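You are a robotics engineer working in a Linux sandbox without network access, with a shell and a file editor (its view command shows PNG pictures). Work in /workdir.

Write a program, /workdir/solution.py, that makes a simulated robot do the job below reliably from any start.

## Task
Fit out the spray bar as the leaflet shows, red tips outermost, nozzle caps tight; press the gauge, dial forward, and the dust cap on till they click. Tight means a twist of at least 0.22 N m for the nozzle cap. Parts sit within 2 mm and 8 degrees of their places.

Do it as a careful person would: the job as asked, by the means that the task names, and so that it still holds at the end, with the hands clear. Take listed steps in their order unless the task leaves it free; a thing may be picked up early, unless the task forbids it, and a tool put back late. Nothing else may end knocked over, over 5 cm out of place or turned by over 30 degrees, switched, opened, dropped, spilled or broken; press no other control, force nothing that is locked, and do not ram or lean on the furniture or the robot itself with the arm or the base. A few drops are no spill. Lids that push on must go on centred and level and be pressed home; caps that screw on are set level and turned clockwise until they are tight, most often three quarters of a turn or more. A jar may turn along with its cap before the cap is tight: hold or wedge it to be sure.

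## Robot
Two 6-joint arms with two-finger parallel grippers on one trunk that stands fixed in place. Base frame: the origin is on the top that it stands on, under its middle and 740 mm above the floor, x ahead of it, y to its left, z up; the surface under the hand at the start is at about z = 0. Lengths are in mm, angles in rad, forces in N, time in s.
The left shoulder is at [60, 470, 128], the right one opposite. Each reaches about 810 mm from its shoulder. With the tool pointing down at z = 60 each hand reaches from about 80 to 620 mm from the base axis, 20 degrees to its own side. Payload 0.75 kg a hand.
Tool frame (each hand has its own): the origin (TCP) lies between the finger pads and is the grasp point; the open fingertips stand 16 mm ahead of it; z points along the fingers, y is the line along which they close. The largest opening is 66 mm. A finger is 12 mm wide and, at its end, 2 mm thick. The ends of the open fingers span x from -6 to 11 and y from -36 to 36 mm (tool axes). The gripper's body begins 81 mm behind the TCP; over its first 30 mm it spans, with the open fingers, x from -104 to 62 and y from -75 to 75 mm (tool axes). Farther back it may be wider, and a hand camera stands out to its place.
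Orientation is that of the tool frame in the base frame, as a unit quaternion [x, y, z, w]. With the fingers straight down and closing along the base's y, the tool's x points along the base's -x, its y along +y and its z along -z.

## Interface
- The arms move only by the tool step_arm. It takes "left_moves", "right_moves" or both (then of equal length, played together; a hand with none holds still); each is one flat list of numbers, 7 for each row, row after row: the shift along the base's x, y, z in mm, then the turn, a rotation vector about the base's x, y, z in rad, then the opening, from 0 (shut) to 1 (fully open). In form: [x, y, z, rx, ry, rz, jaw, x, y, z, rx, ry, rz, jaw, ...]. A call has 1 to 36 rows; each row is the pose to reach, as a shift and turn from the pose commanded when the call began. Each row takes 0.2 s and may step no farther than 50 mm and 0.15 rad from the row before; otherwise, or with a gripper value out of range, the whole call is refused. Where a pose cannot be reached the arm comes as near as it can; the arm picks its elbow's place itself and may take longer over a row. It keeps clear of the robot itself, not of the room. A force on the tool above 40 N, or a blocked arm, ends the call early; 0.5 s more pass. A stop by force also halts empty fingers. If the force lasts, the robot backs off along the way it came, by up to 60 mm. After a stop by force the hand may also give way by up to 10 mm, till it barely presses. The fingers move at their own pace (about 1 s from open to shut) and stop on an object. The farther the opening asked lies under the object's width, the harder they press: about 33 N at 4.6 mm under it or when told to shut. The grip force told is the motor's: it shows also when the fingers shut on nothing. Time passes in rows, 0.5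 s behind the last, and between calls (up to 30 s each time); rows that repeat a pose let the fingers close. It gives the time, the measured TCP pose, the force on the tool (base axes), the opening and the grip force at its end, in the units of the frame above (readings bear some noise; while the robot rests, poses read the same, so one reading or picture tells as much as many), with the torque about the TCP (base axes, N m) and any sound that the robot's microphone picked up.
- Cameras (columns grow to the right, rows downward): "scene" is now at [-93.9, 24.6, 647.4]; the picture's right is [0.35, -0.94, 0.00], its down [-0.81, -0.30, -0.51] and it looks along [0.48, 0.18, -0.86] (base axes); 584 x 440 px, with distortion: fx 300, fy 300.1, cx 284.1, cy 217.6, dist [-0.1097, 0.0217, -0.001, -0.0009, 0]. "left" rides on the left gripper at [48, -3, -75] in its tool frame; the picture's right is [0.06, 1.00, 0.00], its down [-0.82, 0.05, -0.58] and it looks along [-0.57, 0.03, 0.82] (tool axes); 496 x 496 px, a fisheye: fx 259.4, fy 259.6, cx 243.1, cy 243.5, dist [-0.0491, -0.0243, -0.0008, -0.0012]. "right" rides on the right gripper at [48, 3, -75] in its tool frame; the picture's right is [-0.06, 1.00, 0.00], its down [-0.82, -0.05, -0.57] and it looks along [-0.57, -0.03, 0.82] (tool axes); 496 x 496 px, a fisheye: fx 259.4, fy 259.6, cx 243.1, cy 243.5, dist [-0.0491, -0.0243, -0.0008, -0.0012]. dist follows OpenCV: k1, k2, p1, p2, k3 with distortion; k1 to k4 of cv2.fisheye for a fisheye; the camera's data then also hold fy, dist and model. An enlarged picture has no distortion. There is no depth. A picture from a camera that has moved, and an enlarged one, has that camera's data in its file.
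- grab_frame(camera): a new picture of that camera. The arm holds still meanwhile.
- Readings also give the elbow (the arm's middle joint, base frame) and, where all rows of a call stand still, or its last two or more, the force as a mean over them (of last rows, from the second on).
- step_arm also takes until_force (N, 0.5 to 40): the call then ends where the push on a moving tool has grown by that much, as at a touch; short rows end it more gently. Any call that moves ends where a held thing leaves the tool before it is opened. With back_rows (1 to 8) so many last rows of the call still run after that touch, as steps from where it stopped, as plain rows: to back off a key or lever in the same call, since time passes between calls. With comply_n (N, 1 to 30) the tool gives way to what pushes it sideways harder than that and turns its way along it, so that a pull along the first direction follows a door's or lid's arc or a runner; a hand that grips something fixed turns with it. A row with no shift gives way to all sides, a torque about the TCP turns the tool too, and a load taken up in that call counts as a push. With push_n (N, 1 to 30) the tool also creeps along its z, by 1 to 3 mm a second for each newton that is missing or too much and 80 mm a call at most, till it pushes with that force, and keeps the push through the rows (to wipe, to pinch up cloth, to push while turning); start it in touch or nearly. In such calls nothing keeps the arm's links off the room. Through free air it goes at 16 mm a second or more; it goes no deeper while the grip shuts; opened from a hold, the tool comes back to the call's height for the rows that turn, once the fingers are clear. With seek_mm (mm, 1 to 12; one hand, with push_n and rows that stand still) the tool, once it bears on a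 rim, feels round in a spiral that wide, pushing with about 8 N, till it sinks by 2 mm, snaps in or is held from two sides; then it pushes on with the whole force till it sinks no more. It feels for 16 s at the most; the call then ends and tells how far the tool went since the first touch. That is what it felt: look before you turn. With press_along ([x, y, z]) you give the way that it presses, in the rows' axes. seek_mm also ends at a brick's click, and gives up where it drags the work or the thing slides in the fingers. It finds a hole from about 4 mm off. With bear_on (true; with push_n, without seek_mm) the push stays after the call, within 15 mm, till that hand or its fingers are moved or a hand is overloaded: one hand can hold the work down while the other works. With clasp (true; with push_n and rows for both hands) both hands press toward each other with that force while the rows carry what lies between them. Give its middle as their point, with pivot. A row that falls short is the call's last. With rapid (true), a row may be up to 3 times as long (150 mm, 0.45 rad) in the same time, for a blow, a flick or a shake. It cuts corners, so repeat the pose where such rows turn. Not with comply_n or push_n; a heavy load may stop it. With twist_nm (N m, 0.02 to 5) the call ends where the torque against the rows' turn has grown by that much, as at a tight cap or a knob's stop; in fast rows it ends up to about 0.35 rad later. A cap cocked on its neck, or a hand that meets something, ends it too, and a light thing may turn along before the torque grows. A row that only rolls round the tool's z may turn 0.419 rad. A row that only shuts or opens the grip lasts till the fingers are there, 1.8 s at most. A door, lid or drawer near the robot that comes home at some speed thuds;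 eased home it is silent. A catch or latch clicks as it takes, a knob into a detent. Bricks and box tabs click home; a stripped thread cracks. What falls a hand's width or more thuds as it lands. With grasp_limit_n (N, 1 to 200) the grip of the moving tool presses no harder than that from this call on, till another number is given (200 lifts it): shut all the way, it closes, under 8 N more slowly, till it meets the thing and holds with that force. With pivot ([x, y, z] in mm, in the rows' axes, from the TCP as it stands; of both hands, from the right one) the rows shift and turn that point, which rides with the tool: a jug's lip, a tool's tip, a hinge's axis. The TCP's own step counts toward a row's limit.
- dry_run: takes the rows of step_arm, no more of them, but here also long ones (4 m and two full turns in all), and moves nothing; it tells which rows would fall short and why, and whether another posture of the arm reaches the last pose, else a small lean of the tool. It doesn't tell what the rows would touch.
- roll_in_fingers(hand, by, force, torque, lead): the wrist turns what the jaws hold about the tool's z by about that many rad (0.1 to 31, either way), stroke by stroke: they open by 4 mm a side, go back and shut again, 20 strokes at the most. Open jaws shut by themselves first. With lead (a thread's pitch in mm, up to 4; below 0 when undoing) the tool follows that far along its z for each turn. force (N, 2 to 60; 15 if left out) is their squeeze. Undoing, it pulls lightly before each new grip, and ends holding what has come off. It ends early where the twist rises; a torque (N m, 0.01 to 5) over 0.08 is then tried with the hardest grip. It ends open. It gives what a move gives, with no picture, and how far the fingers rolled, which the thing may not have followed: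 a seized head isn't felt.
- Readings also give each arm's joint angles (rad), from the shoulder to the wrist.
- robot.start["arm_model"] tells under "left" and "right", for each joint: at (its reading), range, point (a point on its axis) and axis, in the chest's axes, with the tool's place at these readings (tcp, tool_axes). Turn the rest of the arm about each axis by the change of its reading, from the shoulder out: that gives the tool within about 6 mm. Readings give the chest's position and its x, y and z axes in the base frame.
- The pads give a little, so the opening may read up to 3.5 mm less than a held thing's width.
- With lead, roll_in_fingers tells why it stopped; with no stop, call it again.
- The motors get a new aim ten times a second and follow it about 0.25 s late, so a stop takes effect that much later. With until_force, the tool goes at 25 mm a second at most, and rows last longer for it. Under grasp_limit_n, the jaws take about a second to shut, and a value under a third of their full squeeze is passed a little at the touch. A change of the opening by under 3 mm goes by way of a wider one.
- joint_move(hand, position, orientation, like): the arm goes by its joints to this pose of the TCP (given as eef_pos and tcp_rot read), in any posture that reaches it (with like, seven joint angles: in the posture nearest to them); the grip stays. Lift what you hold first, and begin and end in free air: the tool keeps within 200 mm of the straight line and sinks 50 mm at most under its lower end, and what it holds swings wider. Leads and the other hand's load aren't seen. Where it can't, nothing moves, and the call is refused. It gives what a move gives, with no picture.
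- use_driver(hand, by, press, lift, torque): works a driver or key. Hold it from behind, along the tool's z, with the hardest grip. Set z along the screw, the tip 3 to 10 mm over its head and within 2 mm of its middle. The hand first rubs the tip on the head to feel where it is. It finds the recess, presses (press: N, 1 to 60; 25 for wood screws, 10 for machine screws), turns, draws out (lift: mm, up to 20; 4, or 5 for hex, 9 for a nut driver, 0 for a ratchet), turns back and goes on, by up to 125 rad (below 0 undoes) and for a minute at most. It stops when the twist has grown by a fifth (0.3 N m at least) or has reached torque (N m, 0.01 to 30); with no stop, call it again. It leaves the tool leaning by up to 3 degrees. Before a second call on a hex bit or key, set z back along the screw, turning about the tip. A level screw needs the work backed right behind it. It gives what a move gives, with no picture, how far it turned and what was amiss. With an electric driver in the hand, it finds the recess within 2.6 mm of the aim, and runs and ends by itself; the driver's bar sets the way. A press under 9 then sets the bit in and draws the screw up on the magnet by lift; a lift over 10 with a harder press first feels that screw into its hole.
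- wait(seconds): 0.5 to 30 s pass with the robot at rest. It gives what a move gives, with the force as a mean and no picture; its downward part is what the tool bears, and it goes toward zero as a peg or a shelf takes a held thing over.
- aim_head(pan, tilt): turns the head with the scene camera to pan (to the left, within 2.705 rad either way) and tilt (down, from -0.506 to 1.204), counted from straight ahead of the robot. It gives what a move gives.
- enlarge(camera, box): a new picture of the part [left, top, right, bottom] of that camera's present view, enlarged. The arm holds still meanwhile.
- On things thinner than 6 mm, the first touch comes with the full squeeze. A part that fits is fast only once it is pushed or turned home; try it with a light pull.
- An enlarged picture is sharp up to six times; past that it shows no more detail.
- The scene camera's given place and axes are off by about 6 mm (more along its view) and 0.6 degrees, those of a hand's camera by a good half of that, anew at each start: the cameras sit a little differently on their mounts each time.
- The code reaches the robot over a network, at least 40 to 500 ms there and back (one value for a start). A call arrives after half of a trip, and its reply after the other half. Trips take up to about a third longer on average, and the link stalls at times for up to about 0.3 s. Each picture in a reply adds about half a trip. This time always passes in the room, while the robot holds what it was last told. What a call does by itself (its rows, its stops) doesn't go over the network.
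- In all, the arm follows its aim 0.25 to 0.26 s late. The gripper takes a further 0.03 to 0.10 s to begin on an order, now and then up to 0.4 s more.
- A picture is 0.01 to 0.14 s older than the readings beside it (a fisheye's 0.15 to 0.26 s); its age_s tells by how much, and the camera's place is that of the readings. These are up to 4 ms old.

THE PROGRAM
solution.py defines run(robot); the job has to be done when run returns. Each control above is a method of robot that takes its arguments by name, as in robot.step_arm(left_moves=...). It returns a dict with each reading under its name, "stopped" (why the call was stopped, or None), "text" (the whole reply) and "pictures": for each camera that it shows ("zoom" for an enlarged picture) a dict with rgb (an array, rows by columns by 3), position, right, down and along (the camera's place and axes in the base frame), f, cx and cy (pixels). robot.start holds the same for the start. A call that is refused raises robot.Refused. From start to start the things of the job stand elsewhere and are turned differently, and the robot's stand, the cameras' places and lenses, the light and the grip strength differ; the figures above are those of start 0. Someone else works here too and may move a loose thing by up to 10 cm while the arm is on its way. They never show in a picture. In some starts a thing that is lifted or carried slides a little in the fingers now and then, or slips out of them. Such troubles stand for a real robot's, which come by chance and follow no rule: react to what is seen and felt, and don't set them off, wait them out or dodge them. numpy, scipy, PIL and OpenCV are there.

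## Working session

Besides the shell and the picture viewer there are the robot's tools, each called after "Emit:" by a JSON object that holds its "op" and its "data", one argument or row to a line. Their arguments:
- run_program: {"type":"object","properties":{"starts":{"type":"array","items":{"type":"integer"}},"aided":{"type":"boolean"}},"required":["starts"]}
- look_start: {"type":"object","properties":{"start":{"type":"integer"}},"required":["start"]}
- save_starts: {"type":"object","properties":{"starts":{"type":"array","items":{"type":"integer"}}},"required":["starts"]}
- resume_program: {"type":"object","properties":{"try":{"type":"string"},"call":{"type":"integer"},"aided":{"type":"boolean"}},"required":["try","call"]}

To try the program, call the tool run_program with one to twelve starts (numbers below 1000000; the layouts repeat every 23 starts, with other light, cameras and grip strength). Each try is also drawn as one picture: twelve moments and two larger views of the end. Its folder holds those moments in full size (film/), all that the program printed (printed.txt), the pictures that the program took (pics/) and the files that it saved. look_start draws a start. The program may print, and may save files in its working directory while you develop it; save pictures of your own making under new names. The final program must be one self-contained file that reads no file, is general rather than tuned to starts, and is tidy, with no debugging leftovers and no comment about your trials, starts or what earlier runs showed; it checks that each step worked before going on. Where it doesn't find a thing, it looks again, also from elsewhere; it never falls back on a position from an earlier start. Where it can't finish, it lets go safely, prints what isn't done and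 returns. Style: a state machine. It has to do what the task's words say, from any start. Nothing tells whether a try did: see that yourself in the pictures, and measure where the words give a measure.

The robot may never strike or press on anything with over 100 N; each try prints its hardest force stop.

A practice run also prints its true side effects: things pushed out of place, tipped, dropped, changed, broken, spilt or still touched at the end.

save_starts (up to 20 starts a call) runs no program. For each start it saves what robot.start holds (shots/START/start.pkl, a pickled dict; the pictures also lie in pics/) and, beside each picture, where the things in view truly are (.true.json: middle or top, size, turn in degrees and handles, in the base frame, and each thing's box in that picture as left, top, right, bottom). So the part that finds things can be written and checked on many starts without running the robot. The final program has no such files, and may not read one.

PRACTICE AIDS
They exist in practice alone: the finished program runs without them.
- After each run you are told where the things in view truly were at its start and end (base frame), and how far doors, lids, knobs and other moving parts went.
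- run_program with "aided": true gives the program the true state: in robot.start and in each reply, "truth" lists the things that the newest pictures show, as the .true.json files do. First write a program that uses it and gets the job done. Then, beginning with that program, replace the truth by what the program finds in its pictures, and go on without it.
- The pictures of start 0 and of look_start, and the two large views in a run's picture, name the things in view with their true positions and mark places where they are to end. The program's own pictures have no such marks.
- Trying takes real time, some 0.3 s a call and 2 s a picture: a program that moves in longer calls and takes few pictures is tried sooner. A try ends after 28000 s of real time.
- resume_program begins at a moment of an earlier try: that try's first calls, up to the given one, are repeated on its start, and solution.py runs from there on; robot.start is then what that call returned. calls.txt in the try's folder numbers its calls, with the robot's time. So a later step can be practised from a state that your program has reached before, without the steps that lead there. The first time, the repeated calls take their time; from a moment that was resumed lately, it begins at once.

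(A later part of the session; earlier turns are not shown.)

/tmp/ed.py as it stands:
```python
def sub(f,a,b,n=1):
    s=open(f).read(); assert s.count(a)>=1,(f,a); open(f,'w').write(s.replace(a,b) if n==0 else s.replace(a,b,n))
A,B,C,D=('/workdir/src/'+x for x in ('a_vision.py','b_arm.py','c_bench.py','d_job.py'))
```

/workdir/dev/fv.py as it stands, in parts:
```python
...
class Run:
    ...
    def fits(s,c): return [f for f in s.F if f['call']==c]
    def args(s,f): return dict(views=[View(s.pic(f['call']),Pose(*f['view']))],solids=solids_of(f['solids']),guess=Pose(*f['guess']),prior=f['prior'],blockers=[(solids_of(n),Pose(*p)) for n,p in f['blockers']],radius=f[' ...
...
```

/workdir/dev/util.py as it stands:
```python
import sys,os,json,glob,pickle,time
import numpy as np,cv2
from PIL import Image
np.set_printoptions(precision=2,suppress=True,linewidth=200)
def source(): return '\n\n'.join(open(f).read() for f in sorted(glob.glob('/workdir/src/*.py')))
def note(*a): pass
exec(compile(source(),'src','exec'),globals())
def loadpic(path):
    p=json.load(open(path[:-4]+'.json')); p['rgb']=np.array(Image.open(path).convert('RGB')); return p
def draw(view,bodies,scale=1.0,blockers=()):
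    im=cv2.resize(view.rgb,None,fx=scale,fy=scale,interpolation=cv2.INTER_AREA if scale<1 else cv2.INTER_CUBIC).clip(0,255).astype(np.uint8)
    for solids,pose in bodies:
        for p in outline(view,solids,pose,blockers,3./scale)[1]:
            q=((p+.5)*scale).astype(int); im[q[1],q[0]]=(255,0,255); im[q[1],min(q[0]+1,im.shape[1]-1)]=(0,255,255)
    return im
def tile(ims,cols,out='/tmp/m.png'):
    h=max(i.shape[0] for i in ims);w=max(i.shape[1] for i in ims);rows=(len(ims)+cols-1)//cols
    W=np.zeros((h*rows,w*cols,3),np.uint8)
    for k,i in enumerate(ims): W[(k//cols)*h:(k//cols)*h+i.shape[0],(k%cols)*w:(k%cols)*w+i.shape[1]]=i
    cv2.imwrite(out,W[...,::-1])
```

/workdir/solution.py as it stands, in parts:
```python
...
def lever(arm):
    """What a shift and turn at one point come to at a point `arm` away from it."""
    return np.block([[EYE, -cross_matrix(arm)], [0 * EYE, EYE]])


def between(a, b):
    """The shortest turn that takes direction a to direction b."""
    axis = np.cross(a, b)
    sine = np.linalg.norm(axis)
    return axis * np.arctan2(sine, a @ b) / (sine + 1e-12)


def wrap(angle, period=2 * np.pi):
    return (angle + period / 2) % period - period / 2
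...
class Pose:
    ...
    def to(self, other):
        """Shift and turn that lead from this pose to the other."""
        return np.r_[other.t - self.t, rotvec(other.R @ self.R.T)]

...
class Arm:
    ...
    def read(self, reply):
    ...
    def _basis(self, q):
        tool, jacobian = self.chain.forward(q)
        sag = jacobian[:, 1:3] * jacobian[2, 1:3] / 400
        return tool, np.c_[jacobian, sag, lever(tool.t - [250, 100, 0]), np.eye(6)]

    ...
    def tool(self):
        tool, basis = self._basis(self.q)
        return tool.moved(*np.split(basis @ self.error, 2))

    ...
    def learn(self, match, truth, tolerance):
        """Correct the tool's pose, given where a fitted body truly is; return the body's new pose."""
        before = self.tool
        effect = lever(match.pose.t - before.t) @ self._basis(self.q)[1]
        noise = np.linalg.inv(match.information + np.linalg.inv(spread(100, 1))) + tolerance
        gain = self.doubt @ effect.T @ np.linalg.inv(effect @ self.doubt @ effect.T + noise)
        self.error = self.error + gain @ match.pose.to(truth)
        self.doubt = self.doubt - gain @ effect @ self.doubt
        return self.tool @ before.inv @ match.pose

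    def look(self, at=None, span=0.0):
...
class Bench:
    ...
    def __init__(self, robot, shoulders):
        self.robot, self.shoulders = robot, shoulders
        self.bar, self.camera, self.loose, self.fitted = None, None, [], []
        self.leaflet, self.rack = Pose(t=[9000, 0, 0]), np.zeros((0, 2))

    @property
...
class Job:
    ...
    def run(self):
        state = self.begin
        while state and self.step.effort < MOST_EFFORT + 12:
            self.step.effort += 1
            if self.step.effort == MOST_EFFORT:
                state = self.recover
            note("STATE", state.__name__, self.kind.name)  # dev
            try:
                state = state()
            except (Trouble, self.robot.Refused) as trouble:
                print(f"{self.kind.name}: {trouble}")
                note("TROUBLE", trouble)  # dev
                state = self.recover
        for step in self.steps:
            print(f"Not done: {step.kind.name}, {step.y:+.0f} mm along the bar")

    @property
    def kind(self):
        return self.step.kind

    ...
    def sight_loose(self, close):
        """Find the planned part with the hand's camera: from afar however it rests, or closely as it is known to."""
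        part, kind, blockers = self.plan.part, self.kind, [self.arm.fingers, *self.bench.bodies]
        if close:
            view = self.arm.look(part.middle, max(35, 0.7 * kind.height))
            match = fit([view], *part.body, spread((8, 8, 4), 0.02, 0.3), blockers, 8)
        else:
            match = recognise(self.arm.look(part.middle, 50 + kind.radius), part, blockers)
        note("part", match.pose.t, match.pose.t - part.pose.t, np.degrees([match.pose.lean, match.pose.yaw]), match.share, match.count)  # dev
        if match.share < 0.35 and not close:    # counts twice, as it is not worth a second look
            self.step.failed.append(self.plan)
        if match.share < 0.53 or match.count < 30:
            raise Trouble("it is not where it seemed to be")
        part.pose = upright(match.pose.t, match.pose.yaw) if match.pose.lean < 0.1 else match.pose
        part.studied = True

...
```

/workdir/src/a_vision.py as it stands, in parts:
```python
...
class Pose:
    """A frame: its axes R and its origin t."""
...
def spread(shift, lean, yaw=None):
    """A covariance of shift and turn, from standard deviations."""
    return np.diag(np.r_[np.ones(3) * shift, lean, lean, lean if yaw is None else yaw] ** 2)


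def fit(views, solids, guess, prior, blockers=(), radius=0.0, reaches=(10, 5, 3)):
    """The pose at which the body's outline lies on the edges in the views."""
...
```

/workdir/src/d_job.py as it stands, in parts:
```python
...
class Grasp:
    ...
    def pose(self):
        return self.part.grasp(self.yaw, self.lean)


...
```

```bash
cd /workdir && C=3 S=1 python3 dev/fv.py 028_start34 106 109 127 2>&1 | tail -3; cat > dev/an44.py <<'P'
# close look against first look, for standing parts
import sys,re,numpy as np,collections
res=collections.defaultdict(list)
for d in sys.argv[1:]:
    st=None
    for l in open(d+'/dev.txt'):
        w=l.split()
        if len(w)>3 and w[2]=='STATE': st=(w[3],' '.join(w[4:]))
        if len(w)>3 and w[2]=='part' and st[0]=='grasp':
            v=[float(x) for x in re.findall(r'-?\d+\.?\d*',l)]
            res[st[1]].append(v[4:5]+v[5:8]+v[10:12]+[v[0]])
            if abs(v[7])>2: print(d,st,l.strip())
for k,v in res.items(): v=np.array(v); print(k,len(v),'z',v[:,0].mean().round(1),v[:,0].std().round(1),'dz sd',v[:,3].std().round(1),'share',v[:,4].min(),np.median(v[:,4]))
P
python3 dev/an44.py runs/027* runs/028* runs/022*
```

```text
runs/027_start28 ('grasp', 'red tip') 256   410 part [256.49  19.08  -3.09] [-2.66  0.03 -2.67] [1.33 7.24] 0.77 79
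runs/027_start30 ('grasp', 'yellow tip') 96   161 part [137.66 -11.33   2.38] [-0.57  0.69  2.47] [ 0.39 -7.43] 1.00 117
runs/027_start33 ('grasp', 'red tip') 45    54 part [187.48  -8.46   2.34] [-0.77  0.79  2.44] [ 0.23 -0.53] 0.92 102
runs/027_start34 ('grasp', 'yellow tip') 115   181 part [163.14 -79.95   1.57] [-1.69 -0.09  2.4 ] [0.52 9.14] 0.96 107
runs/027_start34 ('grasp', 'yellow tip') 135   215 part [159.56 -32.05   1.03] [-0.71  0.09  2.14] [0.19 2.31] 0.99 110
runs/027_start34 ('grasp', 'yellow tip') 186   297 part [227.66 -84.87   1.48] [-1.03  1.38  2.15] [0.58 4.12] 0.93 104
runs/027_start34 ('grasp', 'yellow tip') 206   331 part [159.83 -31.91   0.84] [-0.69  0.12  2.28] [ 0.03 -3.66] 0.98 111
runs/027_start34 ('grasp', 'red tip') 264   428 part [238.6  -10.69  -4.08] [-2.95  0.3  -2.97] [1.29 9.2 ] 0.77 80
runs/027_start35 ('grasp', 'yellow tip') 108   136 part [134.75 -43.55   1.01] [-0.06  1.08  2.05] [ 0.1  -6.34] 0.98 112
runs/027_start35 ('grasp', 'yellow tip') 168   210 part [109.72  43.96   0.84] [-0.19  0.29  2.41] [0.07 5.13] 0.98 108
runs/027_start41 ('grasp', 'yellow tip') 121   162 part [190.33 -43.9    1.96] [0.15 0.4  2.61] [0.11 4.39] 0.84 96
runs/028_start25 ('grasp', 'strainer') 22    28 part [122.16 246.41   7.13] [-0.32  0.55  2.02] [  0.42 -12.53] 0.91 128
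runs/028_start34 ('grasp', 'red tip') 109   168 part [238.89 -10.63  -3.82] [-2.74  0.37 -2.86] [ 1.38 -1.11] 0.78 83
runs/028_start35 ('grasp', 'red tip') 119   153 part [253.4  165.92  -4.35] [-1.15  0.14 -3.1 ] [1.46 6.49] 0.77 82
runs/022_start24 ('grasp', 'yellow tip') 105   147 part [116.77  19.33   1.8 ] [-0.5   0.68  2.67] [ 0.18 -4.62] 0.97 111
runs/022_start26 ('grasp', 'yellow tip') 97   121 part [169.42 -75.51   1.96] [ 0.01 -0.51  2.31] [0.39 9.08] 0.98 113
runs/022_start26 ('grasp', 'yellow tip') 172   221 part [76.23 57.81  1.33] [-0.35  0.29  2.12] [0.18 6.47] 0.96 112
runs/022_start31 ('grasp', 'yellow tip') 113   156 part [108.75  58.36   1.13] [-0.54  0.15  2.07] [0.26 7.55] 0.99 109
runs/022_start31 ('grasp', 'yellow tip') 167   232 part [251.32 -14.25  -4.49] [-3.62  0.43 -2.61] [0.85 3.32] 0.77 81
runs/022_start32 ('grasp', 'yellow tip') 179   289 part [169.97  -9.76   0.74] [-0.04  0.5   2.7 ] [0.14 0.02] 0.97 112
runs/022_start37 ('grasp', 'yellow tip') 156   230 part [183.75 -75.33   1.77] [-2.31 -1.15  2.15] [  0.69 -14.35] 0.97 110
strainer 76 z 6.2 0.9 dz sd 0.6 share 0.81 0.9
red tip 47 z 0.2 1.6 dz sd 1.2 share 0.0 0.92
yellow tip 50 z 0.8 1.2 dz sd 0.9 share 0.0 0.97
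nozzle cap 146 z 1.2 0.8 dz sd 0.5 share 0.0 0.82
gauge 22 z -0.3 1.0 dz sd 0.4 share 0.86 0.96
dust cap 35 z 0.8 1.1 dz sd 0.5 share 0.0 1.0
```

View /tmp/m.png

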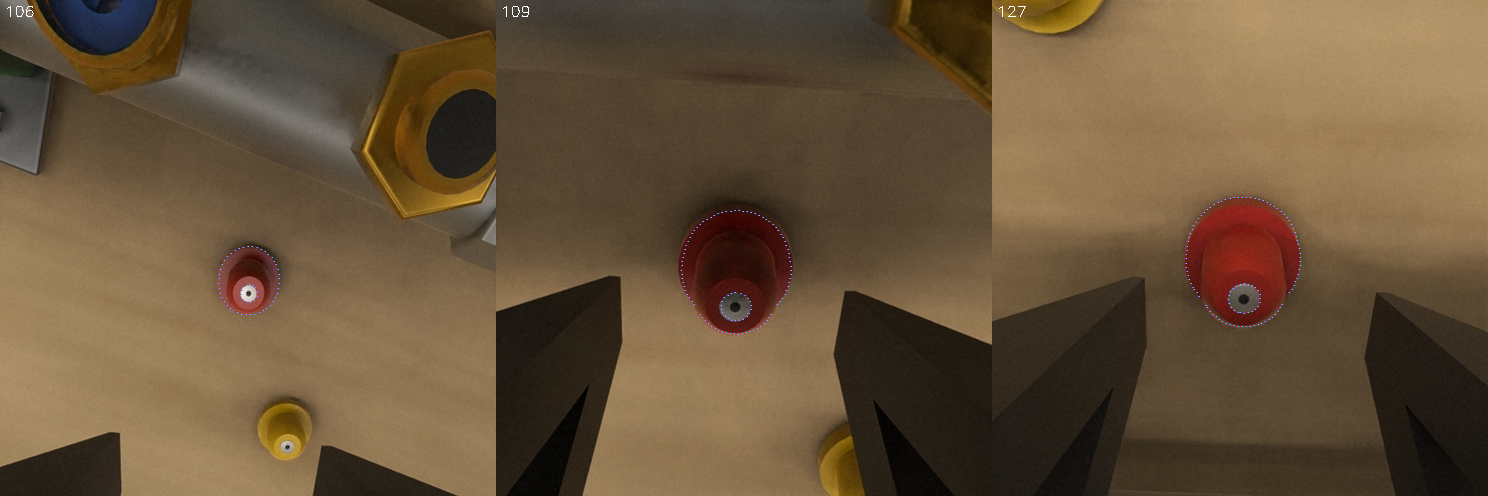

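```bash
cd /workdir/dev && cat > an45.py <<'P'
from fv import *
import collections
res=collections.defaultdict(list)
for d in sys.argv[1:]:
    R=Run(d)
    for f in R.F:
        if f['radius']!=8 or f['solids'] not in ('red tip','yellow tip','strainer','dust cap') or len(R.fits(f['call']))>1 or f['share']<.5: continue
        a=R.args(f); old=Pose(*f['pose']); row=[old.t[2],f['share']]
        for sz in (1,.5):
            m=fit(**dict(a,prior=spread((8,8,sz),.02,.3))); row+=[m.pose.t[2],m.share,np.hypot(*(m.pose.t-old.t)[:2])]
        res[f['solids']].append(row)
        if old.t[2]<-2.5: print(d,f['call'],'%.1f'%a['guess'].t[2],np.array(row))
for k,v in res.items(): v=np.array(v); print(k,len(v),'mean',v.mean(0),'sd',v.std(0)[[0,2,5]],'min share',v.min(0)[[1,3,6]])
P
python3 an45.py 027_start28 027_start34 028_start34 028_start35 022_start31 027_start35 027_start33 027_start41 022_start26
```

```text
027_start28 256 -0.4 [-3.09  0.77 -0.55  0.73  1.56 -0.4   0.71  1.67]
027_start34 264 -1.1 [-4.08  0.77 -1.22  0.74  1.71 -0.97  0.71  1.89]
028_start34 109 -1.0 [-3.82  0.78 -1.18  0.74  1.5  -0.81  0.71  1.81]
028_start35 119 -1.2 [-4.35  0.77 -1.08  0.67  1.79 -1.01  0.73  1.92]
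022_start31 167 -1.9 [-4.49  0.77 -2.06  0.71  1.31 -1.92  0.69  1.47]
strainer 32 mean [6.04 0.88 6.02 0.88 0.06 5.97 0.88 0.18] sd [0.9  0.85 0.77] min share [0.81 0.81 0.81]
red tip 21 mean [0.09 0.89 0.39 0.89 0.39 0.05 0.9  0.53] sd [2.08 1.01 0.81] min share [0.77 0.67 0.71]
yellow tip 20 mean [ 1.01  0.95  0.55  0.95  0.25 -0.44  0.94  0.59] sd [1.38 0.79 0.66] min share [0.77 0.71 0.69]
dust cap 14 mean [0.35 1.   0.37 1.   0.   0.43 1.   0.02] sd [0.88 0.87 0.84] min share [1. 1. 1.]
```

```bash
cd /workdir && python3 - <<'P'
exec(open('/tmp/ed.py').read())
sub(D,"spread((8, 8, 4), 0.02, 0.3), blockers, 8)","spread((8, 8, 1), 0.02, 0.3), blockers, 8)")
P
cat > dev/final.py <<'P'
"""Build the final solution.py (no logger, no dev lines) and check it statically."""
import ast,glob,re,builtins
s='\n\n'.join(open(f).read() for f in sorted(glob.glob('/workdir/src/*.py')))
s=''.join(l for l in s.splitlines(True) if not l.rstrip().endswith('# dev'))
tree=ast.parse(s); open('/workdir/solution.py','w').write(s)
print(len(s.splitlines()),'lines; too long:',[i+1 for i,l in enumerate(s.splitlines()) if len(l)>120])
loads={n.id for n in ast.walk(tree) if isinstance(n,ast.Name) and isinstance(n.ctx,ast.Load)}
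attrs={n.attr for n in ast.walk(tree) if isinstance(n,ast.Attribute) and isinstance(n.ctx,ast.Load)}
stores={n.id for n in ast.walk(tree) if isinstance(n,ast.Name) and isinstance(n.ctx,ast.Store)}
defs={n.name for n in ast.walk(tree) if isinstance(n,(ast.FunctionDef,ast.ClassDef))}
imports={(a.asname or a.name) for n in ast.walk(tree) if isinstance(n,(ast.Import,ast.ImportFrom)) for a in n.names}
args={a.arg for n in ast.walk(tree) if isinstance(n,ast.arg) for a in [n]}
exc={n.name for n in ast.walk(tree) if isinstance(n,ast.ExceptHandler)}
print('undefined',loads-stores-defs-imports-args-exc-set(dir(builtins)))
print('unused',{n for n in (stores|defs|imports)-loads-attrs if not n.startswith('__')})
print('attrs never read',{n.attr for n in ast.walk(tree) if isinstance(n,ast.Attribute) and isinstance(n.ctx,ast.Store)}-attrs)
for f in ast.walk(tree):
    if isinstance(f,ast.FunctionDef):
        l={n.id for n in ast.walk(f) if isinstance(n,ast.Name) and isinstance(n.ctx,ast.Load)}
        st={n.id for n in ast.walk(f) if isinstance(n,ast.Name) and isinstance(n.ctx,ast.Store)}|{a.arg for a in f.args.args}
        if st-l-{'_','self'}: print(f.name,st-l-{'_','self'})
print('suspect',re.findall(r'.*(?:note\(|truth|open\(|pickle|start \d|run \d).*',s))
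P
python3 dev/final.py; awk 'length>120{print FILENAME": "FNR": "length}' src/*.py | head -20
```

```text
1619 lines; too long: []
undefined set()
unused {'_', 'between'}
attrs never read set()
suspect ['    def learn(self, match, truth, tolerance):', '        self.error = self.error + gain @ match.pose.to(truth)']
src/d_job.py: 214: 143
src/d_job.py: 228: 142
src/d_job.py: 245: 143
src/d_job.py: 271: 133
src/d_job.py: 384: 132
```

```bash
cd /workdir && python3 - <<'P'
exec(open('/tmp/ed.py').read())
sub(A,'''def between(a, b):
    """The shortest turn that takes direction a to direction b."""
    axis = np.cross(a, b)
    sine = np.linalg.norm(axis)
    return axis * np.arctan2(sine, a @ b) / (sine + 1e-12)


''','')
sub(B,'''    def learn(self, match, truth, tolerance):
        """Correct the tool's pose, given where a fitted body truly is; return the body's new pose."""
        before = self.tool
        effect = lever(match.pose.t - before.t) @ self._basis(self.q)[1]
''','''    def learn(self, match, known, tolerance):
        """Correct the tool's pose by a body that was fitted in a picture and whose pose is known."""
        effect = lever(match.pose.t - self.tool.t) @ self._basis(self.q)[1]
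''')
sub(B,"gain @ match.pose.to(truth)","gain @ match.pose.to(known)")
sub(B,'''        return self.tool @ before.inv @ match.pose
''','')
sub(C,'''        self.leaflet, self.rack = Pose(t=[9000, 0, 0]), np.zeros((0, 2))
''','''        self.leaflet = Pose(t=[9000, 0, 0])     # out of the way until it is seen
        self.rack = np.zeros((0, 2))
''')
sub(D,'''            print(f"Not done: {step.kind.name}, {step.y:+.0f} mm along the bar")
''','''            print(f"Not done: {step.kind.name}, {step.y:+.0f} mm along the bar")
        if not self.steps:
            print("The spray bar is fitted out.")
''')
P
grep -n "\.learn(" src/*.py; python3 dev/final.py; cp -r src /tmp/src_029; cp solution.py /tmp/solution_029.py
```

```text
src/d_job.py:219:        arm.learn(match, bar, spread(0.1, 0.002))
1613 lines; too long: []
undefined set()
unused {'_'}
attrs never read set()
suspect []
```

Emit:
{"op": "run_program", "data": {
  "starts": [20,21,22,46,47,49,52,54,55,60,61,62],
  "aided": false
}}

```text
start 20: the program ran to its end; ended at 1098 s after 716 calls; force stops 0; side effects: none; picture: runs/029_start20/film.png
truly, at the start (base frame, mm): blue strainer middle [124.0, 266.0, 16.0], turned -126.0 degrees; blue strainer middle [95.0, 226.0, 16.0], turned -126.0 degrees; blue strainer middle [65.0, 186.0, 16.0], turned -126.0 degrees; blue strainer middle [36.0, 145.0, 16.0], turned -126.0 degrees; red cone tip middle [165.0, 77.0, 10.0], turned -114.0 degrees; yellow cone tip middle [113.0, -31.0, 10.0], turned -122.0 degrees; yellow cone tip middle [205.0, -61.0, 10.0], turned -123.0 degrees; red cone tip middle [167.0, -11.0, 10.0], turned -81.0 degrees; nozzle cap middle [189.0, -158.0, 9.0], turned -52.0 degrees; nozzle cap middle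 [263.0, -84.0, 9.0], turned -58.0 degrees; nozzle cap middle [346.0, -204.0, 9.0], turned -85.0 degrees; nozzle cap middle [180.0, -229.0, 9.0], turned -93.0 degrees; pressure gauge middle [324.0, 389.0, 38.0], turned -63.0 degrees; orange dust cap middle [194.0, 394.0, 9.0], turned -53.0 degrees; leaflet middle [621.0, 329.0, 133.0], turned -83.0 degrees
truly, at the end (base frame, mm): blue strainer middle [300.0, 186.0, 63.0], turned -54.0 degrees; blue strainer middle [300.0, 41.0, 63.0], turned -35.0 degrees; red cone tip middle [300.0, 258.0, 83.0], turned -42.0 degrees; yellow cone tip middle [300.0, 114.0, 83.0], turned -92.0 degrees; yellow cone tip middle [299.0, 186.0, 83.0], turned 43.0 degrees; red cone tip middle [300.0, 43.0, 83.0], turned -8.0 degrees; nozzle cap middle [300.0, 114.0, 74.0], turned 1.0 degrees; nozzle cap middle [300.0, 42.0, 74.0], turned 26.0 degrees; nozzle cap middle [300.0, 258.0, 74.0], turned 16.0 degrees; nozzle cap middle [300.0, 186.0, 74.0], turned -24.0 degrees; pressure gauge middle [300.0, 326.0, 98.0], turned -90.0 degrees; orange dust cap middle [300.0, -26.0, 69.0], turned 99.0 degrees; leaflet middle [621.0, 329.0, 133.0], turned -83.0 degrees; strainer rack middle [81.0, 207.0, 7.0], turned -126.0 degrees
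The spray bar is fitted out.

start 21: the program ran to its end; ended at 1018 s after 716 calls; force stops 0; side effects: none; picture: runs/029_start21/film.png
truly, at the start (base frame, mm): blue strainer middle [46.0, 304.0, 16.0], turned -53.0 degrees; blue strainer middle [75.0, 264.0, 16.0], turned -53.0 degrees; blue strainer middle [105.0, 224.0, 16.0], turned -53.0 degrees; blue strainer middle [135.0, 184.0, 16.0], turned -53.0 degrees; red cone tip middle [237.0, 106.0, 10.0], turned -127.0 degrees; yellow cone tip middle [208.0, -27.0, 10.0], turned -98.0 degrees; yellow cone tip middle [239.0, -105.0, 10.0], turned -114.0 degrees; red cone tip middle [236.0, 27.0, 10.0], turned -71.0 degrees; nozzle cap middle [185.0, -146.0, 9.0], turned -122.0 degrees; nozzle cap middle [301.0, -104.0, 9.0], turned -103.0 degrees; nozzle cap middle [346.0, -200.0, 9.0], turned -101.0 degrees; nozzle cap middle [387.0, -84.0, 9.0], turned -70.0 degrees; pressure gauge middle [290.0, 441.0, 38.0], turned -86.0 degrees; orange dust cap middle [213.0, 361.0, 9.0], turned -58.0 degrees; leaflet middle [449.0, 496.0, 133.0], turned -89.0 degrees; strainer rack middle [90.0, 244.0, 7.0], turned -53.0 degrees
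truly, at the end (base frame, mm): blue strainer middle [300.0, 258.0, 63.0], turned 20.0 degrees; red cone tip middle [299.0, 258.0, 83.0], turned -113.0 degrees; yellow cone tip middle [300.0, 187.0, 83.0], turned -22.0 degrees; yellow cone tip middle [300.0, 114.0, 83.0], turned -20.0 degrees; red cone tip middle [300.0, 42.0, 83.0], turned -57.0 degrees; nozzle cap middle [300.0, 114.0, 74.0], turned -129.0 degrees; nozzle cap middle [300.0, 42.0, 74.0], turned -50.0 degrees; nozzle cap middle [300.0, 258.0, 74.0], turned -2.0 degrees; nozzle cap middle [300.0, 186.0, 74.0], turned 29.0 degrees; pressure gauge middle [300.0, 326.0, 98.0], turned -90.0 degrees; orange dust cap middle [300.0, -26.0, 69.0], turned -42.0 degrees; leaflet middle [449.0, 496.0, 133.0], turned -89.0 degrees; strainer rack middle [91.0, 245.0, 7.0], turned -53.0 degrees
nozzle cap: it is not where it seemed to be
The spray bar is fitted out.

start 22: the program ran to its end; ended at 1080 s after 734 calls; force stops 0; side effects: none; picture: runs/029_start22/film.png
truly, at the start (base frame, mm): blue strainer middle [166.0, 302.0, 16.0], turned -106.0 degrees; blue strainer middle [152.0, 254.0, 16.0], turned -106.0 degrees; blue strainer middle [138.0, 206.0, 16.0], turned -106.0 degrees; blue strainer middle [125.0, 158.0, 16.0], turned -106.0 degrees; red cone tip middle [159.0, 39.0, 10.0], turned -122.0 degrees; yellow cone tip middle [251.0, -140.0, 10.0], turned -120.0 degrees; yellow cone tip middle [143.0, -144.0, 10.0], turned -118.0 degrees; red cone tip middle [177.0, -54.0, 10.0], turned -91.0 degrees; nozzle cap middle [76.0, -175.0, 9.0], turned -61.0 degrees; nozzle cap middle [316.0, -195.0, 9.0], turned -97.0 degrees; nozzle cap middle [215.0, -239.0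, 9.0], turned -79.0 degrees; nozzle cap middle [348.0, -274.0, 9.0], turned -92.0 degrees; pressure gauge middle [293.0, 327.0, 38.0], turned -103.0 degrees; orange dust cap middle [228.0, 279.0, 9.0], turned -110.0 degrees; leaflet middle [506.0, 396.0, 133.0], turned -80.0 degrees; strainer rack middle [145.0, 230.0, 7.0], turned -106.0 degrees
truly, at the end (base frame, mm): blue strainer middle [300.0, 14.0, 63.0], turned -61.0 degrees; blue strainer middle [300.0, -58.0, 63.0], turned 171.0 degrees; blue strainer middle [300.0, 159.0, 63.0], turned -34.0 degrees; blue strainer middle [300.0, 86.0, 63.0], turned -28.0 degrees; red cone tip middle [300.0, 158.0, 83.0], turned -46.0 degrees; yellow cone tip middle [300.0, 13.0, 83.0], turned -137.0 degrees; yellow cone tip middle [300.0, 87.0, 83.0], turned -44.0 degrees; red cone tip middle [299.0, -58.0, 83.0], turned -165.0 degrees; nozzle cap middle [300.0, 86.0, 74.0], turned -19.0 degrees; nozzle cap middle [300.0, -58.0, 74.0], turned 140.0 degrees; nozzle cap middle [300.0, 158.0, 74.0], turned -13.0 degrees; nozzle cap middle [300.0, 14.0, 74.0], turned 11.0 degrees; pressure gauge middle [300.0, 226.0, 98.0], turned -90.0 degrees; orange dust cap middle [300.0, -126.0, 69.0], turned -68.0 degrees; leaflet middle [506.0, 396.0, 133.0], turned -80.0 degrees; strainer rack middle [146.0, 232.0, 7.0], turned -106.0 degrees
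The spray bar is fitted out.

start 46: the program ran to its end; ended at 1028 s after 690 calls; force stops 0; side effects: none; picture: runs/029_start46/film.png
truly, at the start (base frame, mm): blue strainer middle [95.0, 313.0, 16.0], turned -71.0 degrees; blue strainer middle [112.0, 266.0, 16.0], turned -71.0 degrees; blue strainer middle [128.0, 219.0, 16.0], turned -71.0 degrees; blue strainer middle [145.0, 171.0, 16.0], turned -71.0 degrees; red cone tip middle [207.0, 147.0, 10.0], turned -57.0 degrees; yellow cone tip middle [71.0, 85.0, 10.0], turned -64.0 degrees; yellow cone tip middle [244.0, -155.0, 10.0], turned -68.0 degrees; red cone tip middle [227.0, 48.0, 10.0], turned -79.0 degrees; nozzle cap middle [136.0, -132.0, 9.0], turned -85.0 degrees; nozzle cap middle [250.0, -83.0, 9.0], turned -102.0 degrees; nozzle cap middle [386.0, -30.0, 9.0], turned -71.0 degrees; nozzle cap middle [314.0, -151.0, 9.0], turned -117.0 degrees; pressure gauge middle [435.0, 455.0, 38.0], turned -81.0 degrees; orange dust cap middle [211.0, 378.0, 9.0], turned -79.0 degrees; leaflet middle [614.0, 394.0, 133.0], turned -98.0 degrees; strainer rack middle [120.0, 242.0, 7.0], turned -71.0 degrees
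truly, at the end (base frame, mm): blue strainer middle [300.0, 42.0, 63.0], turned 6.0 degrees; blue strainer middle [300.0, 115.0, 63.0], turned 10.0 degrees; blue strainer middle [300.0, 185.0, 63.0], turned 4.0 degrees; blue strainer middle [300.0, 258.0, 63.0], turned 3.0 degrees; red cone tip middle [300.0, 258.0, 83.0], turned 17.0 degrees; yellow cone tip middle [300.0, 114.0, 83.0], turned -109.0 degrees; yellow cone tip middle [299.0, 186.0, 83.0], turned 19.0 degrees; red cone tip middle [300.0, 42.0, 83.0], turned -65.0 degrees; nozzle cap middle [300.0, 258.0, 74.0], turned -12.0 degrees; nozzle cap middle [300.0, 42.0, 74.0], turned 17.0 degrees; nozzle cap middle [300.0, 114.0, 74.0], turned 19.0 degrees; nozzle cap middle [300.0, 186.0, 74.0], turned -33.0 degrees; pressure gauge middle [300.0, 326.0, 98.0], turned -91.0 degrees; orange dust cap middle [300.0, -26.0, 69.0], turned -110.0 degrees; strainer rack middle [120.0, 242.0, 7.0], turned -71.0 degrees; leaflet middle [614.0, 394.0, 133.0], turned -98.0 degrees
The spray bar is fitted out.

start 47: the program ran to its end; ended at 1237 s after 692 calls; force stops 0; side effects: none; picture: runs/029_start47/film.png
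truly, at the start (base frame, mm): blue strainer middle [126.0, 282.0, 16.0], turned -65.0 degrees; blue strainer middle [147.0, 236.0, 16.0], turned -65.0 degrees; blue strainer middle [168.0, 191.0, 16.0], turned -65.0 degrees; blue strainer middle [189.0, 145.0, 16.0], turned -65.0 degrees; red cone tip middle [251.0, 161.0, 10.0], turned -113.0 degrees; yellow cone tip middle [243.0, -53.0, 10.0], turned -53.0 degrees; yellow cone tip middle [122.0, 12.0, 10.0], turned -59.0 degrees; red cone tip middle [229.0, 69.0, 10.0], turned -69.0 degrees; nozzle cap middle [194.0, -202.0, 9.0], turned -69.0 degrees; nozzle cap middle [335.0, -71.0, 9.0], turned -69.0 degrees; nozzle cap middle [445.0, -180.0, 9.0], turned -99.0 degrees; nozzle cap middle [387.0, -150.0, 9.0], turned -98.0 degrees; pressure gauge middle [426.0, 363.0, 38.0], turned -59.0 degrees; orange dust cap middle [328.0, 490.0, 9.0], turned -57.0 degrees; leaflet middle [617.0, 394.0, 133.0], turned -79.0 degrees; strainer rack middle [157.0, 213.0, 7.0], turned -65.0 degrees
truly, at the end (base frame, mm): blue strainer middle [300.0, 187.0, 63.0], turned 12.0 degrees; blue strainer middle [300.0, 114.0, 63.0], turned 10.0 degrees; blue strainer middle [300.0, 42.0, 63.0], turned 16.0 degrees; red cone tip middle [300.0, 43.0, 83.0], turned 81.0 degrees; yellow cone tip middle [300.0, 115.0, 83.0], turned 80.0 degrees; yellow cone tip middle [300.0, 187.0, 83.0], turned 31.0 degrees; red cone tip middle [300.0, 258.0, 83.0], turned -54.0 degrees; nozzle cap middle [300.0, 258.0, 74.0], turned 0.0 degrees; nozzle cap middle [300.0, 42.0, 74.0], turned -90.0 degrees; nozzle cap middle [300.0, 186.0, 74.0], turned 17.0 degrees; nozzle cap middle [300.0, 114.0, 74.0], turned -14.0 degrees; pressure gauge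 middle [300.0, 326.0, 98.0], turned -91.0 degrees; orange dust cap middle [300.0, -26.0, 69.0], turned 138.0 degrees; strainer rack middle [157.0, 214.0, 7.0], turned -65.0 degrees; leaflet middle [617.0, 394.0, 133.0], turned -79.0 degrees
The spray bar is fitted out.

start 49: the program ran to its end; ended at 1037 s after 676 calls; force stops 0; side effects: none; picture: runs/029_start49/film.png
truly, at the start (base frame, mm): blue strainer middle [171.0, 287.0, 16.0], turned -58.0 degrees; blue strainer middle [197.0, 245.0, 16.0], turned -58.0 degrees; blue strainer middle [223.0, 202.0, 16.0], turned -58.0 degrees; blue strainer middle [250.0, 160.0, 16.0], turned -58.0 degrees; red cone tip middle [128.0, 92.0, 10.0], turned -94.0 degrees; yellow cone tip middle [71.0, 62.0, 10.0], turned -112.0 degrees; yellow cone tip middle [163.0, -76.0, 10.0], turned -84.0 degrees; red cone tip middle [179.0, 87.0, 10.0], turned -78.0 degrees; nozzle cap middle [196.0, -171.0, 9.0], turned -93.0 degrees; nozzle cap middle [337.0, -77.0, 9.0], turned -111.0 degrees; nozzle cap middle [323.0, -185.0, 9.0], turned -117.0 degrees; nozzle cap middle [295.0, -243.0, 9.0], turned -94.0 degrees; pressure gauge middle [443.0, 396.0, 38.0], turned -115.0 degrees; orange dust cap middle [271.0, 442.0, 9.0], turned -60.0 degrees; strainer rack middle [210.0, 223.0, 7.0], turned -58.0 degrees; leaflet middle [596.0, 375.0, 133.0], turned -86.0 degrees
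truly, at the end (base frame, mm): blue strainer middle [301.0, 258.0, 63.0], turned 12.0 degrees; blue strainer middle [300.0, 185.0, 63.0], turned -10.0 degrees; blue strainer middle [300.0, 114.0, 63.0], turned -4.0 degrees; blue strainer middle [300.0, 42.0, 63.0], turned -58.0 degrees; red cone tip middle [300.0, 259.0, 83.0], turned -49.0 degrees; yellow cone tip middle [300.0, 114.0, 83.0], turned -142.0 degrees; yellow cone tip middle [300.0, 187.0, 83.0], turned 136.0 degrees; red cone tip middle [300.0, 42.0, 83.0], turned -4.0 degrees; nozzle cap middle [300.0, 114.0, 74.0], turned -21.0 degrees; nozzle cap middle [300.0, 42.0, 74.0], turned -128.0 degrees; nozzle cap middle [300.0, 186.0, 74.0], turned -53.0 degrees; nozzle cap middle [300.0, 258.0, 74.0], turned -10.0 degrees; pressure gauge middle [300.0, 326.0, 98.0], turned -90.0 degrees; orange dust cap middle [300.0, -26.0, 69.0], turned 146.0 degrees; strainer rack middle [210.0, 224.0, 7.0], turned -58.0 degrees; leaflet middle [596.0, 375.0, 133.0], turned -86.0 degrees
nozzle cap: it is not where it seemed to be
The spray bar is fitted out.

start 52: the program ran to its end; ended at 1103 s after 734 calls; force stops 0; side effects: none; picture: runs/029_start52/film.png
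truly, at the start (base frame, mm): blue strainer middle [177.0, 319.0, 16.0], turned -125.0 degrees; blue strainer middle [148.0, 278.0, 16.0], turned -125.0 degrees; blue strainer middle [120.0, 237.0, 16.0], turned -125.0 degrees; blue strainer middle [91.0, 196.0, 16.0], turned -125.0 degrees; red cone tip middle [165.0, 137.0, 10.0], turned -123.0 degrees; yellow cone tip middle [120.0, -47.0, 10.0], turned -81.0 degrees; yellow cone tip middle [180.0, -55.0, 10.0], turned -64.0 degrees; red cone tip middle [234.0, 33.0, 10.0], turned -120.0 degrees; nozzle cap middle [151.0, -177.0, 9.0], turned -62.0 degrees; nozzle cap middle [356.0, -16.0, 9.0], turned -61.0 degrees; nozzle cap middle [261.0, -148.0, 9.0], turned -106.0 degrees; nozzle cap middle [261.0, -214.0, 9.0], turned -99.0 degrees; pressure gauge middle [272.0, 404.0, 38.0], turned -117.0 degrees; orange dust cap middle [177.0, 381.0, 9.0], turned -72.0 degrees; leaflet middle [478.0, 406.0, 133.0], turned -86.0 degrees; strainer rack middle [134.0, 257.0, 7.0], turned -125.0 degrees
truly, at the end (base frame, mm): blue strainer middle [300.0, 114.0, 63.0], turned -79.0 degrees; blue strainer middle [301.0, 258.0, 63.0], turned -49.0 degrees; red cone tip middle [300.0, 258.0, 83.0], turned -50.0 degrees; yellow cone tip middle [301.0, 114.0, 83.0], turned -7.0 degrees; yellow cone tip middle [300.0, 186.0, 83.0], turned -49.0 degrees; red cone tip middle [300.0, 43.0, 83.0], turned -105.0 degrees; nozzle cap middle [300.0, 114.0, 74.0], turned -9.0 degrees; nozzle cap middle [300.0, 42.0, 74.0], turned -112.0 degrees; nozzle cap middle [300.0, 258.0, 74.0], turned -36.0 degrees; nozzle cap middle [300.0, 186.0, 74.0], turned -17.0 degrees; pressure gauge middle [300.0, 326.0, 98.0], turned -90.0 degrees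; orange dust cap middle [300.0, -26.0, 69.0], turned -162.0 degrees; leaflet middle [478.0, 406.0, 133.0], turned -86.0 degrees; strainer rack middle [134.0, 258.0, 7.0], turned -125.0 degrees
red tip: it is not where it seemed to be
The spray bar is fitted out.

start 54: the program ran to its end; ended at 1075 s after 696 calls; force stops 0; side effects: none; picture: runs/029_start54/film.png
truly, at the start (base frame, mm): blue strainer middle [246.0, 408.0, 16.0], turned -122.0 degrees; blue strainer middle [219.0, 365.0, 16.0], turned -122.0 degrees; blue strainer middle [193.0, 323.0, 16.0], turned -122.0 degrees; blue strainer middle [166.0, 281.0, 16.0], turned -122.0 degrees; red cone tip middle [223.0, 167.0, 10.0], turned -102.0 degrees; yellow cone tip middle [256.0, -14.0, 10.0], turned -111.0 degrees; yellow cone tip middle [138.0, -8.0, 10.0], turned -54.0 degrees; red cone tip middle [88.0, 102.0, 10.0], turned -103.0 degrees; nozzle cap middle [139.0, -155.0, 9.0], turned -119.0 degrees; nozzle cap middle [317.0, -91.0, 9.0], turned -85.0 degrees; nozzle cap middle [446.0, -144.0, 9.0], turned -72.0 degrees; nozzle cap middle [288.0, -166.0, 9.0], turned -61.0 degrees; pressure gauge middle [358.0, 339.0, 38.0], turned -65.0 degrees; orange dust cap middle [339.0, 496.0, 9.0], turned -100.0 degrees; strainer rack middle [206.0, 344.0, 7.0], turned -122.0 degrees; leaflet middle [593.0, 436.0, 133.0], turned -96.0 degrees
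truly, at the end (base frame, mm): blue strainer middle [300.0, 187.0, 63.0], turned -101.0 degrees; blue strainer middle [300.0, 114.0, 63.0], turned -92.0 degrees; blue strainer middle [300.0, 42.0, 63.0], turned -76.0 degrees; blue strainer middle [300.0, 258.0, 63.0], turned -59.0 degrees; red cone tip middle [301.0, 258.0, 83.0], turned -27.0 degrees; yellow cone tip middle [300.0, 114.0, 83.0], turned 69.0 degrees; yellow cone tip middle [299.0, 186.0, 83.0], turned 21.0 degrees; red cone tip middle [300.0, 41.0, 83.0], turned -43.0 degrees; nozzle cap middle [300.0, 258.0, 74.0], turned -65.0 degrees; nozzle cap middle [300.0, 42.0, 74.0], turned -59.0 degrees; nozzle cap middle [300.0, 186.0, 74.0], turned 14.0 degrees; nozzle cap middle [300.0, 114.0, 74.0], turned 8.0 degrees; pressure gauge middle [300.0, 326.0, 98.0], turned -90.0 degrees; orange dust cap middle [300.0, -26.0, 69.0], turned 94.0 degrees; strainer rack middle [206.0, 345.0, 7.0], turned -122.0 degrees; leaflet middle [593.0, 436.0, 133.0], turned -96.0 degrees
The spray bar is fitted out.

start 55: the program ran to its end; ended at 986 s after 649 calls; force stops 0; side effects: none; picture: runs/029_start55/film.png
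truly, at the start (base frame, mm): blue strainer middle [91.0, 296.0, 16.0], turned -75.0 degrees; blue strainer middle [103.0, 248.0, 16.0], turned -75.0 degrees; blue strainer middle [116.0, 200.0, 16.0], turned -75.0 degrees; blue strainer middle [129.0, 151.0, 16.0], turned -75.0 degrees; red cone tip middle [190.0, 86.0, 10.0], turned -104.0 degrees; yellow cone tip middle [86.0, 57.0, 10.0], turned -79.0 degrees; yellow cone tip middle [162.0, -92.0, 10.0], turned -125.0 degrees; red cone tip middle [131.0, 60.0, 10.0], turned -53.0 degrees; nozzle cap middle [100.0, -68.0, 9.0], turned -88.0 degrees; nozzle cap middle [250.0, -57.0, 9.0], turned -104.0 degrees; nozzle cap middle [433.0, -158.0, 9.0], turned -104.0 degrees; nozzle cap middle [353.0, -143.0, 9.0], turned -67.0 degrees; pressure gauge middle [331.0, 485.0, 38.0], turned -70.0 degrees; orange dust cap middle [262.0, 410.0, 9.0], turned -77.0 degrees; leaflet middle [578.0, 382.0, 133.0], turned -70.0 degrees
truly, at the end (base frame, mm): red cone tip middle [299.0, 258.0, 83.0], turned -27.0 degrees; yellow cone tip middle [301.0, 186.0, 83.0], turned -101.0 degrees; yellow cone tip middle [300.0, 115.0, 83.0], turned -45.0 degrees; red cone tip middle [300.0, 42.0, 83.0], turned 22.0 degrees; nozzle cap middle [300.0, 258.0, 74.0], turned -1.0 degrees; nozzle cap middle [300.0, 42.0, 74.0], turned -140.0 degrees; nozzle cap middle [300.0, 114.0, 74.0], turned -18.0 degrees; nozzle cap middle [300.0, 186.0, 74.0], turned 22.0 degrees; pressure gauge middle [300.0, 326.0, 98.0], turned -90.0 degrees; orange dust cap middle [300.0, -26.0, 69.0], turned 43.0 degrees; leaflet middle [578.0, 382.0, 133.0], turned -70.0 degrees; strainer rack middle [110.0, 224.0, 7.0], turned -75.0 degrees
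red tip: it is not where it seemed to be
The spray bar is fitted out.

start 60: the program ran to its end; ended at 1060 s after 701 calls; force stops 0; side effects: none; picture: runs/029_start60/film.png
truly, at the start (base frame, mm): blue strainer middle [178.0, 263.0, 16.0], turned -122.0 degrees; blue strainer middle [152.0, 221.0, 16.0], turned -122.0 degrees; blue strainer middle [125.0, 178.0, 16.0], turned -122.0 degrees; blue strainer middle [99.0, 136.0, 16.0], turned -122.0 degrees; red cone tip middle [186.0, 58.0, 10.0], turned -124.0 degrees; yellow cone tip middle [232.0, -20.0, 10.0], turned -108.0 degrees; yellow cone tip middle [181.0, -73.0, 10.0], turned -77.0 degrees; red cone tip middle [132.0, 54.0, 10.0], turned -78.0 degrees; nozzle cap middle [115.0, -73.0, 9.0], turned -126.0 degrees; nozzle cap middle [203.0, -165.0, 9.0], turned -58.0 degrees; nozzle cap middle [277.0, -91.0, 9.0], turned -88.0 degrees; nozzle cap middle [375.0, -225.0, 9.0], turned -65.0 degrees; pressure gauge middle [249.0, 368.0, 38.0], turned -77.0 degrees; orange dust cap middle [197.0, 343.0, 9.0], turned -108.0 degrees; leaflet middle [473.0, 369.0, 133.0], turned -93.0 degrees; strainer rack middle [139.0, 199.0, 7.0], turned -122.0 degrees
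truly, at the end (base frame, mm): blue strainer middle [301.0, 186.0, 63.0], turned -53.0 degrees; blue strainer middle [300.0, 42.0, 63.0], turned -47.0 degrees; blue strainer middle [300.0, 258.0, 63.0], turned -42.0 degrees; red cone tip middle [299.0, 258.0, 83.0], turned -49.0 degrees; yellow cone tip middle [301.0, 186.0, 83.0], turned -100.0 degrees; yellow cone tip middle [300.0, 114.0, 83.0], turned -19.0 degrees; red cone tip middle [300.0, 42.0, 83.0], turned -4.0 degrees; nozzle cap middle [300.0, 258.0, 74.0], turned -53.0 degrees; nozzle cap middle [300.0, 186.0, 74.0], turned 11.0 degrees; nozzle cap middle [300.0, 42.0, 74.0], turned -18.0 degrees; nozzle cap middle [300.0, 114.0, 74.0], turned 51.0 degrees; pressure gauge middle [300.0, 326.0, 98.0], turned -90.0 degrees; orange dust cap middle [300.0, -26.0, 69.0], turned -71.0 degrees; leaflet middle [473.0, 369.0, 133.0], turned -93.0 degrees; strainer rack middle [139.0, 201.0, 7.0], turned -122.0 degrees
nozzle cap: it is not where it seemed to be
The spray bar is fitted out.

start 61: the program ran to its end; ended at 1313 s after 710 calls; force stops 0; side effects: none; picture: runs/029_start61/film.png
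truly, at the start (base frame, mm): blue strainer middle [217.0, 270.0, 16.0], turned -118.0 degrees; blue strainer middle [194.0, 226.0, 16.0], turned -118.0 degrees; blue strainer middle [171.0, 182.0, 16.0], turned -118.0 degrees; blue strainer middle [147.0, 138.0, 16.0], turned -118.0 degrees; red cone tip middle [251.0, -103.0, 10.0], turned -65.0 degrees; yellow cone tip middle [123.0, -139.0, 10.0], turned -110.0 degrees; yellow cone tip middle [113.0, -183.0, 10.0], turned -118.0 degrees; red cone tip middle [191.0, -35.0, 10.0], turned -87.0 degrees; nozzle cap middle [108.0, -249.0, 9.0], turned -55.0 degrees; nozzle cap middle [253.0, -205.0, 9.0], turned -57.0 degrees; nozzle cap middle [404.0, -233.0, 9.0], turned -70.0 degrees; nozzle cap middle [329.0, -360.0, 9.0], turned -74.0 degrees; pressure gauge middle [282.0, 340.0, 38.0], turned -110.0 degrees; orange dust cap middle [82.0, 345.0, 9.0], turned -119.0 degrees; leaflet middle [560.0, 372.0, 133.0], turned -74.0 degrees; strainer rack middle [182.0, 204.0, 7.0], turned -118.0 degrees
truly, at the end (base frame, mm): blue strainer middle [300.0, 14.0, 63.0], turned -79.0 degrees; blue strainer middle [300.0, 157.0, 63.0], turned -32.0 degrees; blue strainer middle [300.0, -58.0, 63.0], turned 170.0 degrees; blue strainer middle [300.0, 86.0, 63.0], turned -43.0 degrees; red cone tip middle [300.0, -57.0, 83.0], turned 112.0 degrees; yellow cone tip middle [300.0, 87.0, 83.0], turned -37.0 degrees; yellow cone tip middle [300.0, 14.0, 83.0], turned -45.0 degrees; red cone tip middle [300.0, 159.0, 83.0], turned -13.0 degrees; nozzle cap middle [300.0, 158.0, 74.0], turned -17.0 degrees; nozzle cap middle [300.0, -58.0, 74.0], turned -138.0 degrees; nozzle cap middle [300.0, 86.0, 74.0], turned 36.0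 degrees; nozzle cap middle [300.0, 14.0, 74.0], turned 42.0 degrees; pressure gauge middle [300.0, 226.0, 98.0], turned -90.0 degrees; orange dust cap middle [300.0, -126.0, 69.0], turned 155.0 degrees; leaflet middle [560.0, 372.0, 133.0], turned -74.0 degrees; strainer rack middle [183.0, 206.0, 7.0], turned -118.0 degrees
The spray bar is fitted out.

start 62: the program ran to its end; ended at 1063 s after 712 calls; force stops 0; side effects: none; picture: runs/029_start62/film.png
truly, at the start (base frame, mm): blue strainer middle [184.0, 295.0, 16.0], turned -117.0 degrees; blue strainer middle [161.0, 251.0, 16.0], turned -117.0 degrees; blue strainer middle [138.0, 207.0, 16.0], turned -117.0 degrees; blue strainer middle [114.0, 162.0, 16.0], turned -117.0 degrees; red cone tip middle [149.0, 63.0, 10.0], turned -68.0 degrees; yellow cone tip middle [109.0, 15.0, 10.0], turned -73.0 degrees; yellow cone tip middle [276.0, -109.0, 10.0], turned -66.0 degrees; red cone tip middle [194.0, -3.0, 10.0], turned -75.0 degrees; nozzle cap middle [187.0, -198.0, 9.0], turned -75.0 degrees; nozzle cap middle [353.0, -8.0, 9.0], turned -100.0 degrees; nozzle cap middle [400.0, -164.0, 9.0], turned -108.0 degrees; nozzle cap middle [315.0, -196.0, 9.0], turned -64.0 degrees; pressure gauge middle [411.0, 332.0, 38.0], turned -67.0 degrees; orange dust cap middle [233.0, 466.0, 9.0], turned -101.0 degrees; strainer rack middle [149.0, 229.0, 7.0], turned -117.0 degrees; leaflet middle [606.0, 378.0, 133.0], turned -78.0 degrees
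truly, at the end (base frame, mm): blue strainer middle [300.0, 187.0, 63.0], turned -58.0 degrees; blue strainer middle [300.0, 115.0, 63.0], turned -40.0 degrees; blue strainer middle [300.0, 258.0, 63.0], turned -40.0 degrees; blue strainer middle [301.0, 42.0, 63.0], turned -45.0 degrees; red cone tip middle [300.0, 43.0, 83.0], turned 7.0 degrees; yellow cone tip middle [300.0, 115.0, 83.0], turned -75.0 degrees; yellow cone tip middle [300.0, 185.0, 83.0], turned 20.0 degrees; red cone tip middle [300.0, 258.0, 83.0], turned 0.0 degrees; nozzle cap middle [300.0, 186.0, 74.0], turned -9.0 degrees; nozzle cap middle [300.0, 42.0, 74.0], turned 57.0 degrees; nozzle cap middle [300.0, 258.0, 74.0], turned -20.0 degrees; nozzle cap middle [300.0, 114.0, 74.0], turned -31.0 degrees; pressure gauge middle [300.0, 326.0, 98.0], turned -90.0 degrees; orange dust cap middle [300.0, -26.0, 69.0], turned 107.0 degrees; strainer rack middle [149.0, 229.0, 7.0], turned -118.0 degrees; leaflet middle [606.0, 378.0, 133.0], turned -78.0 degrees
nozzle cap: it is not where it seemed to be
The spray bar is fitted out.
```

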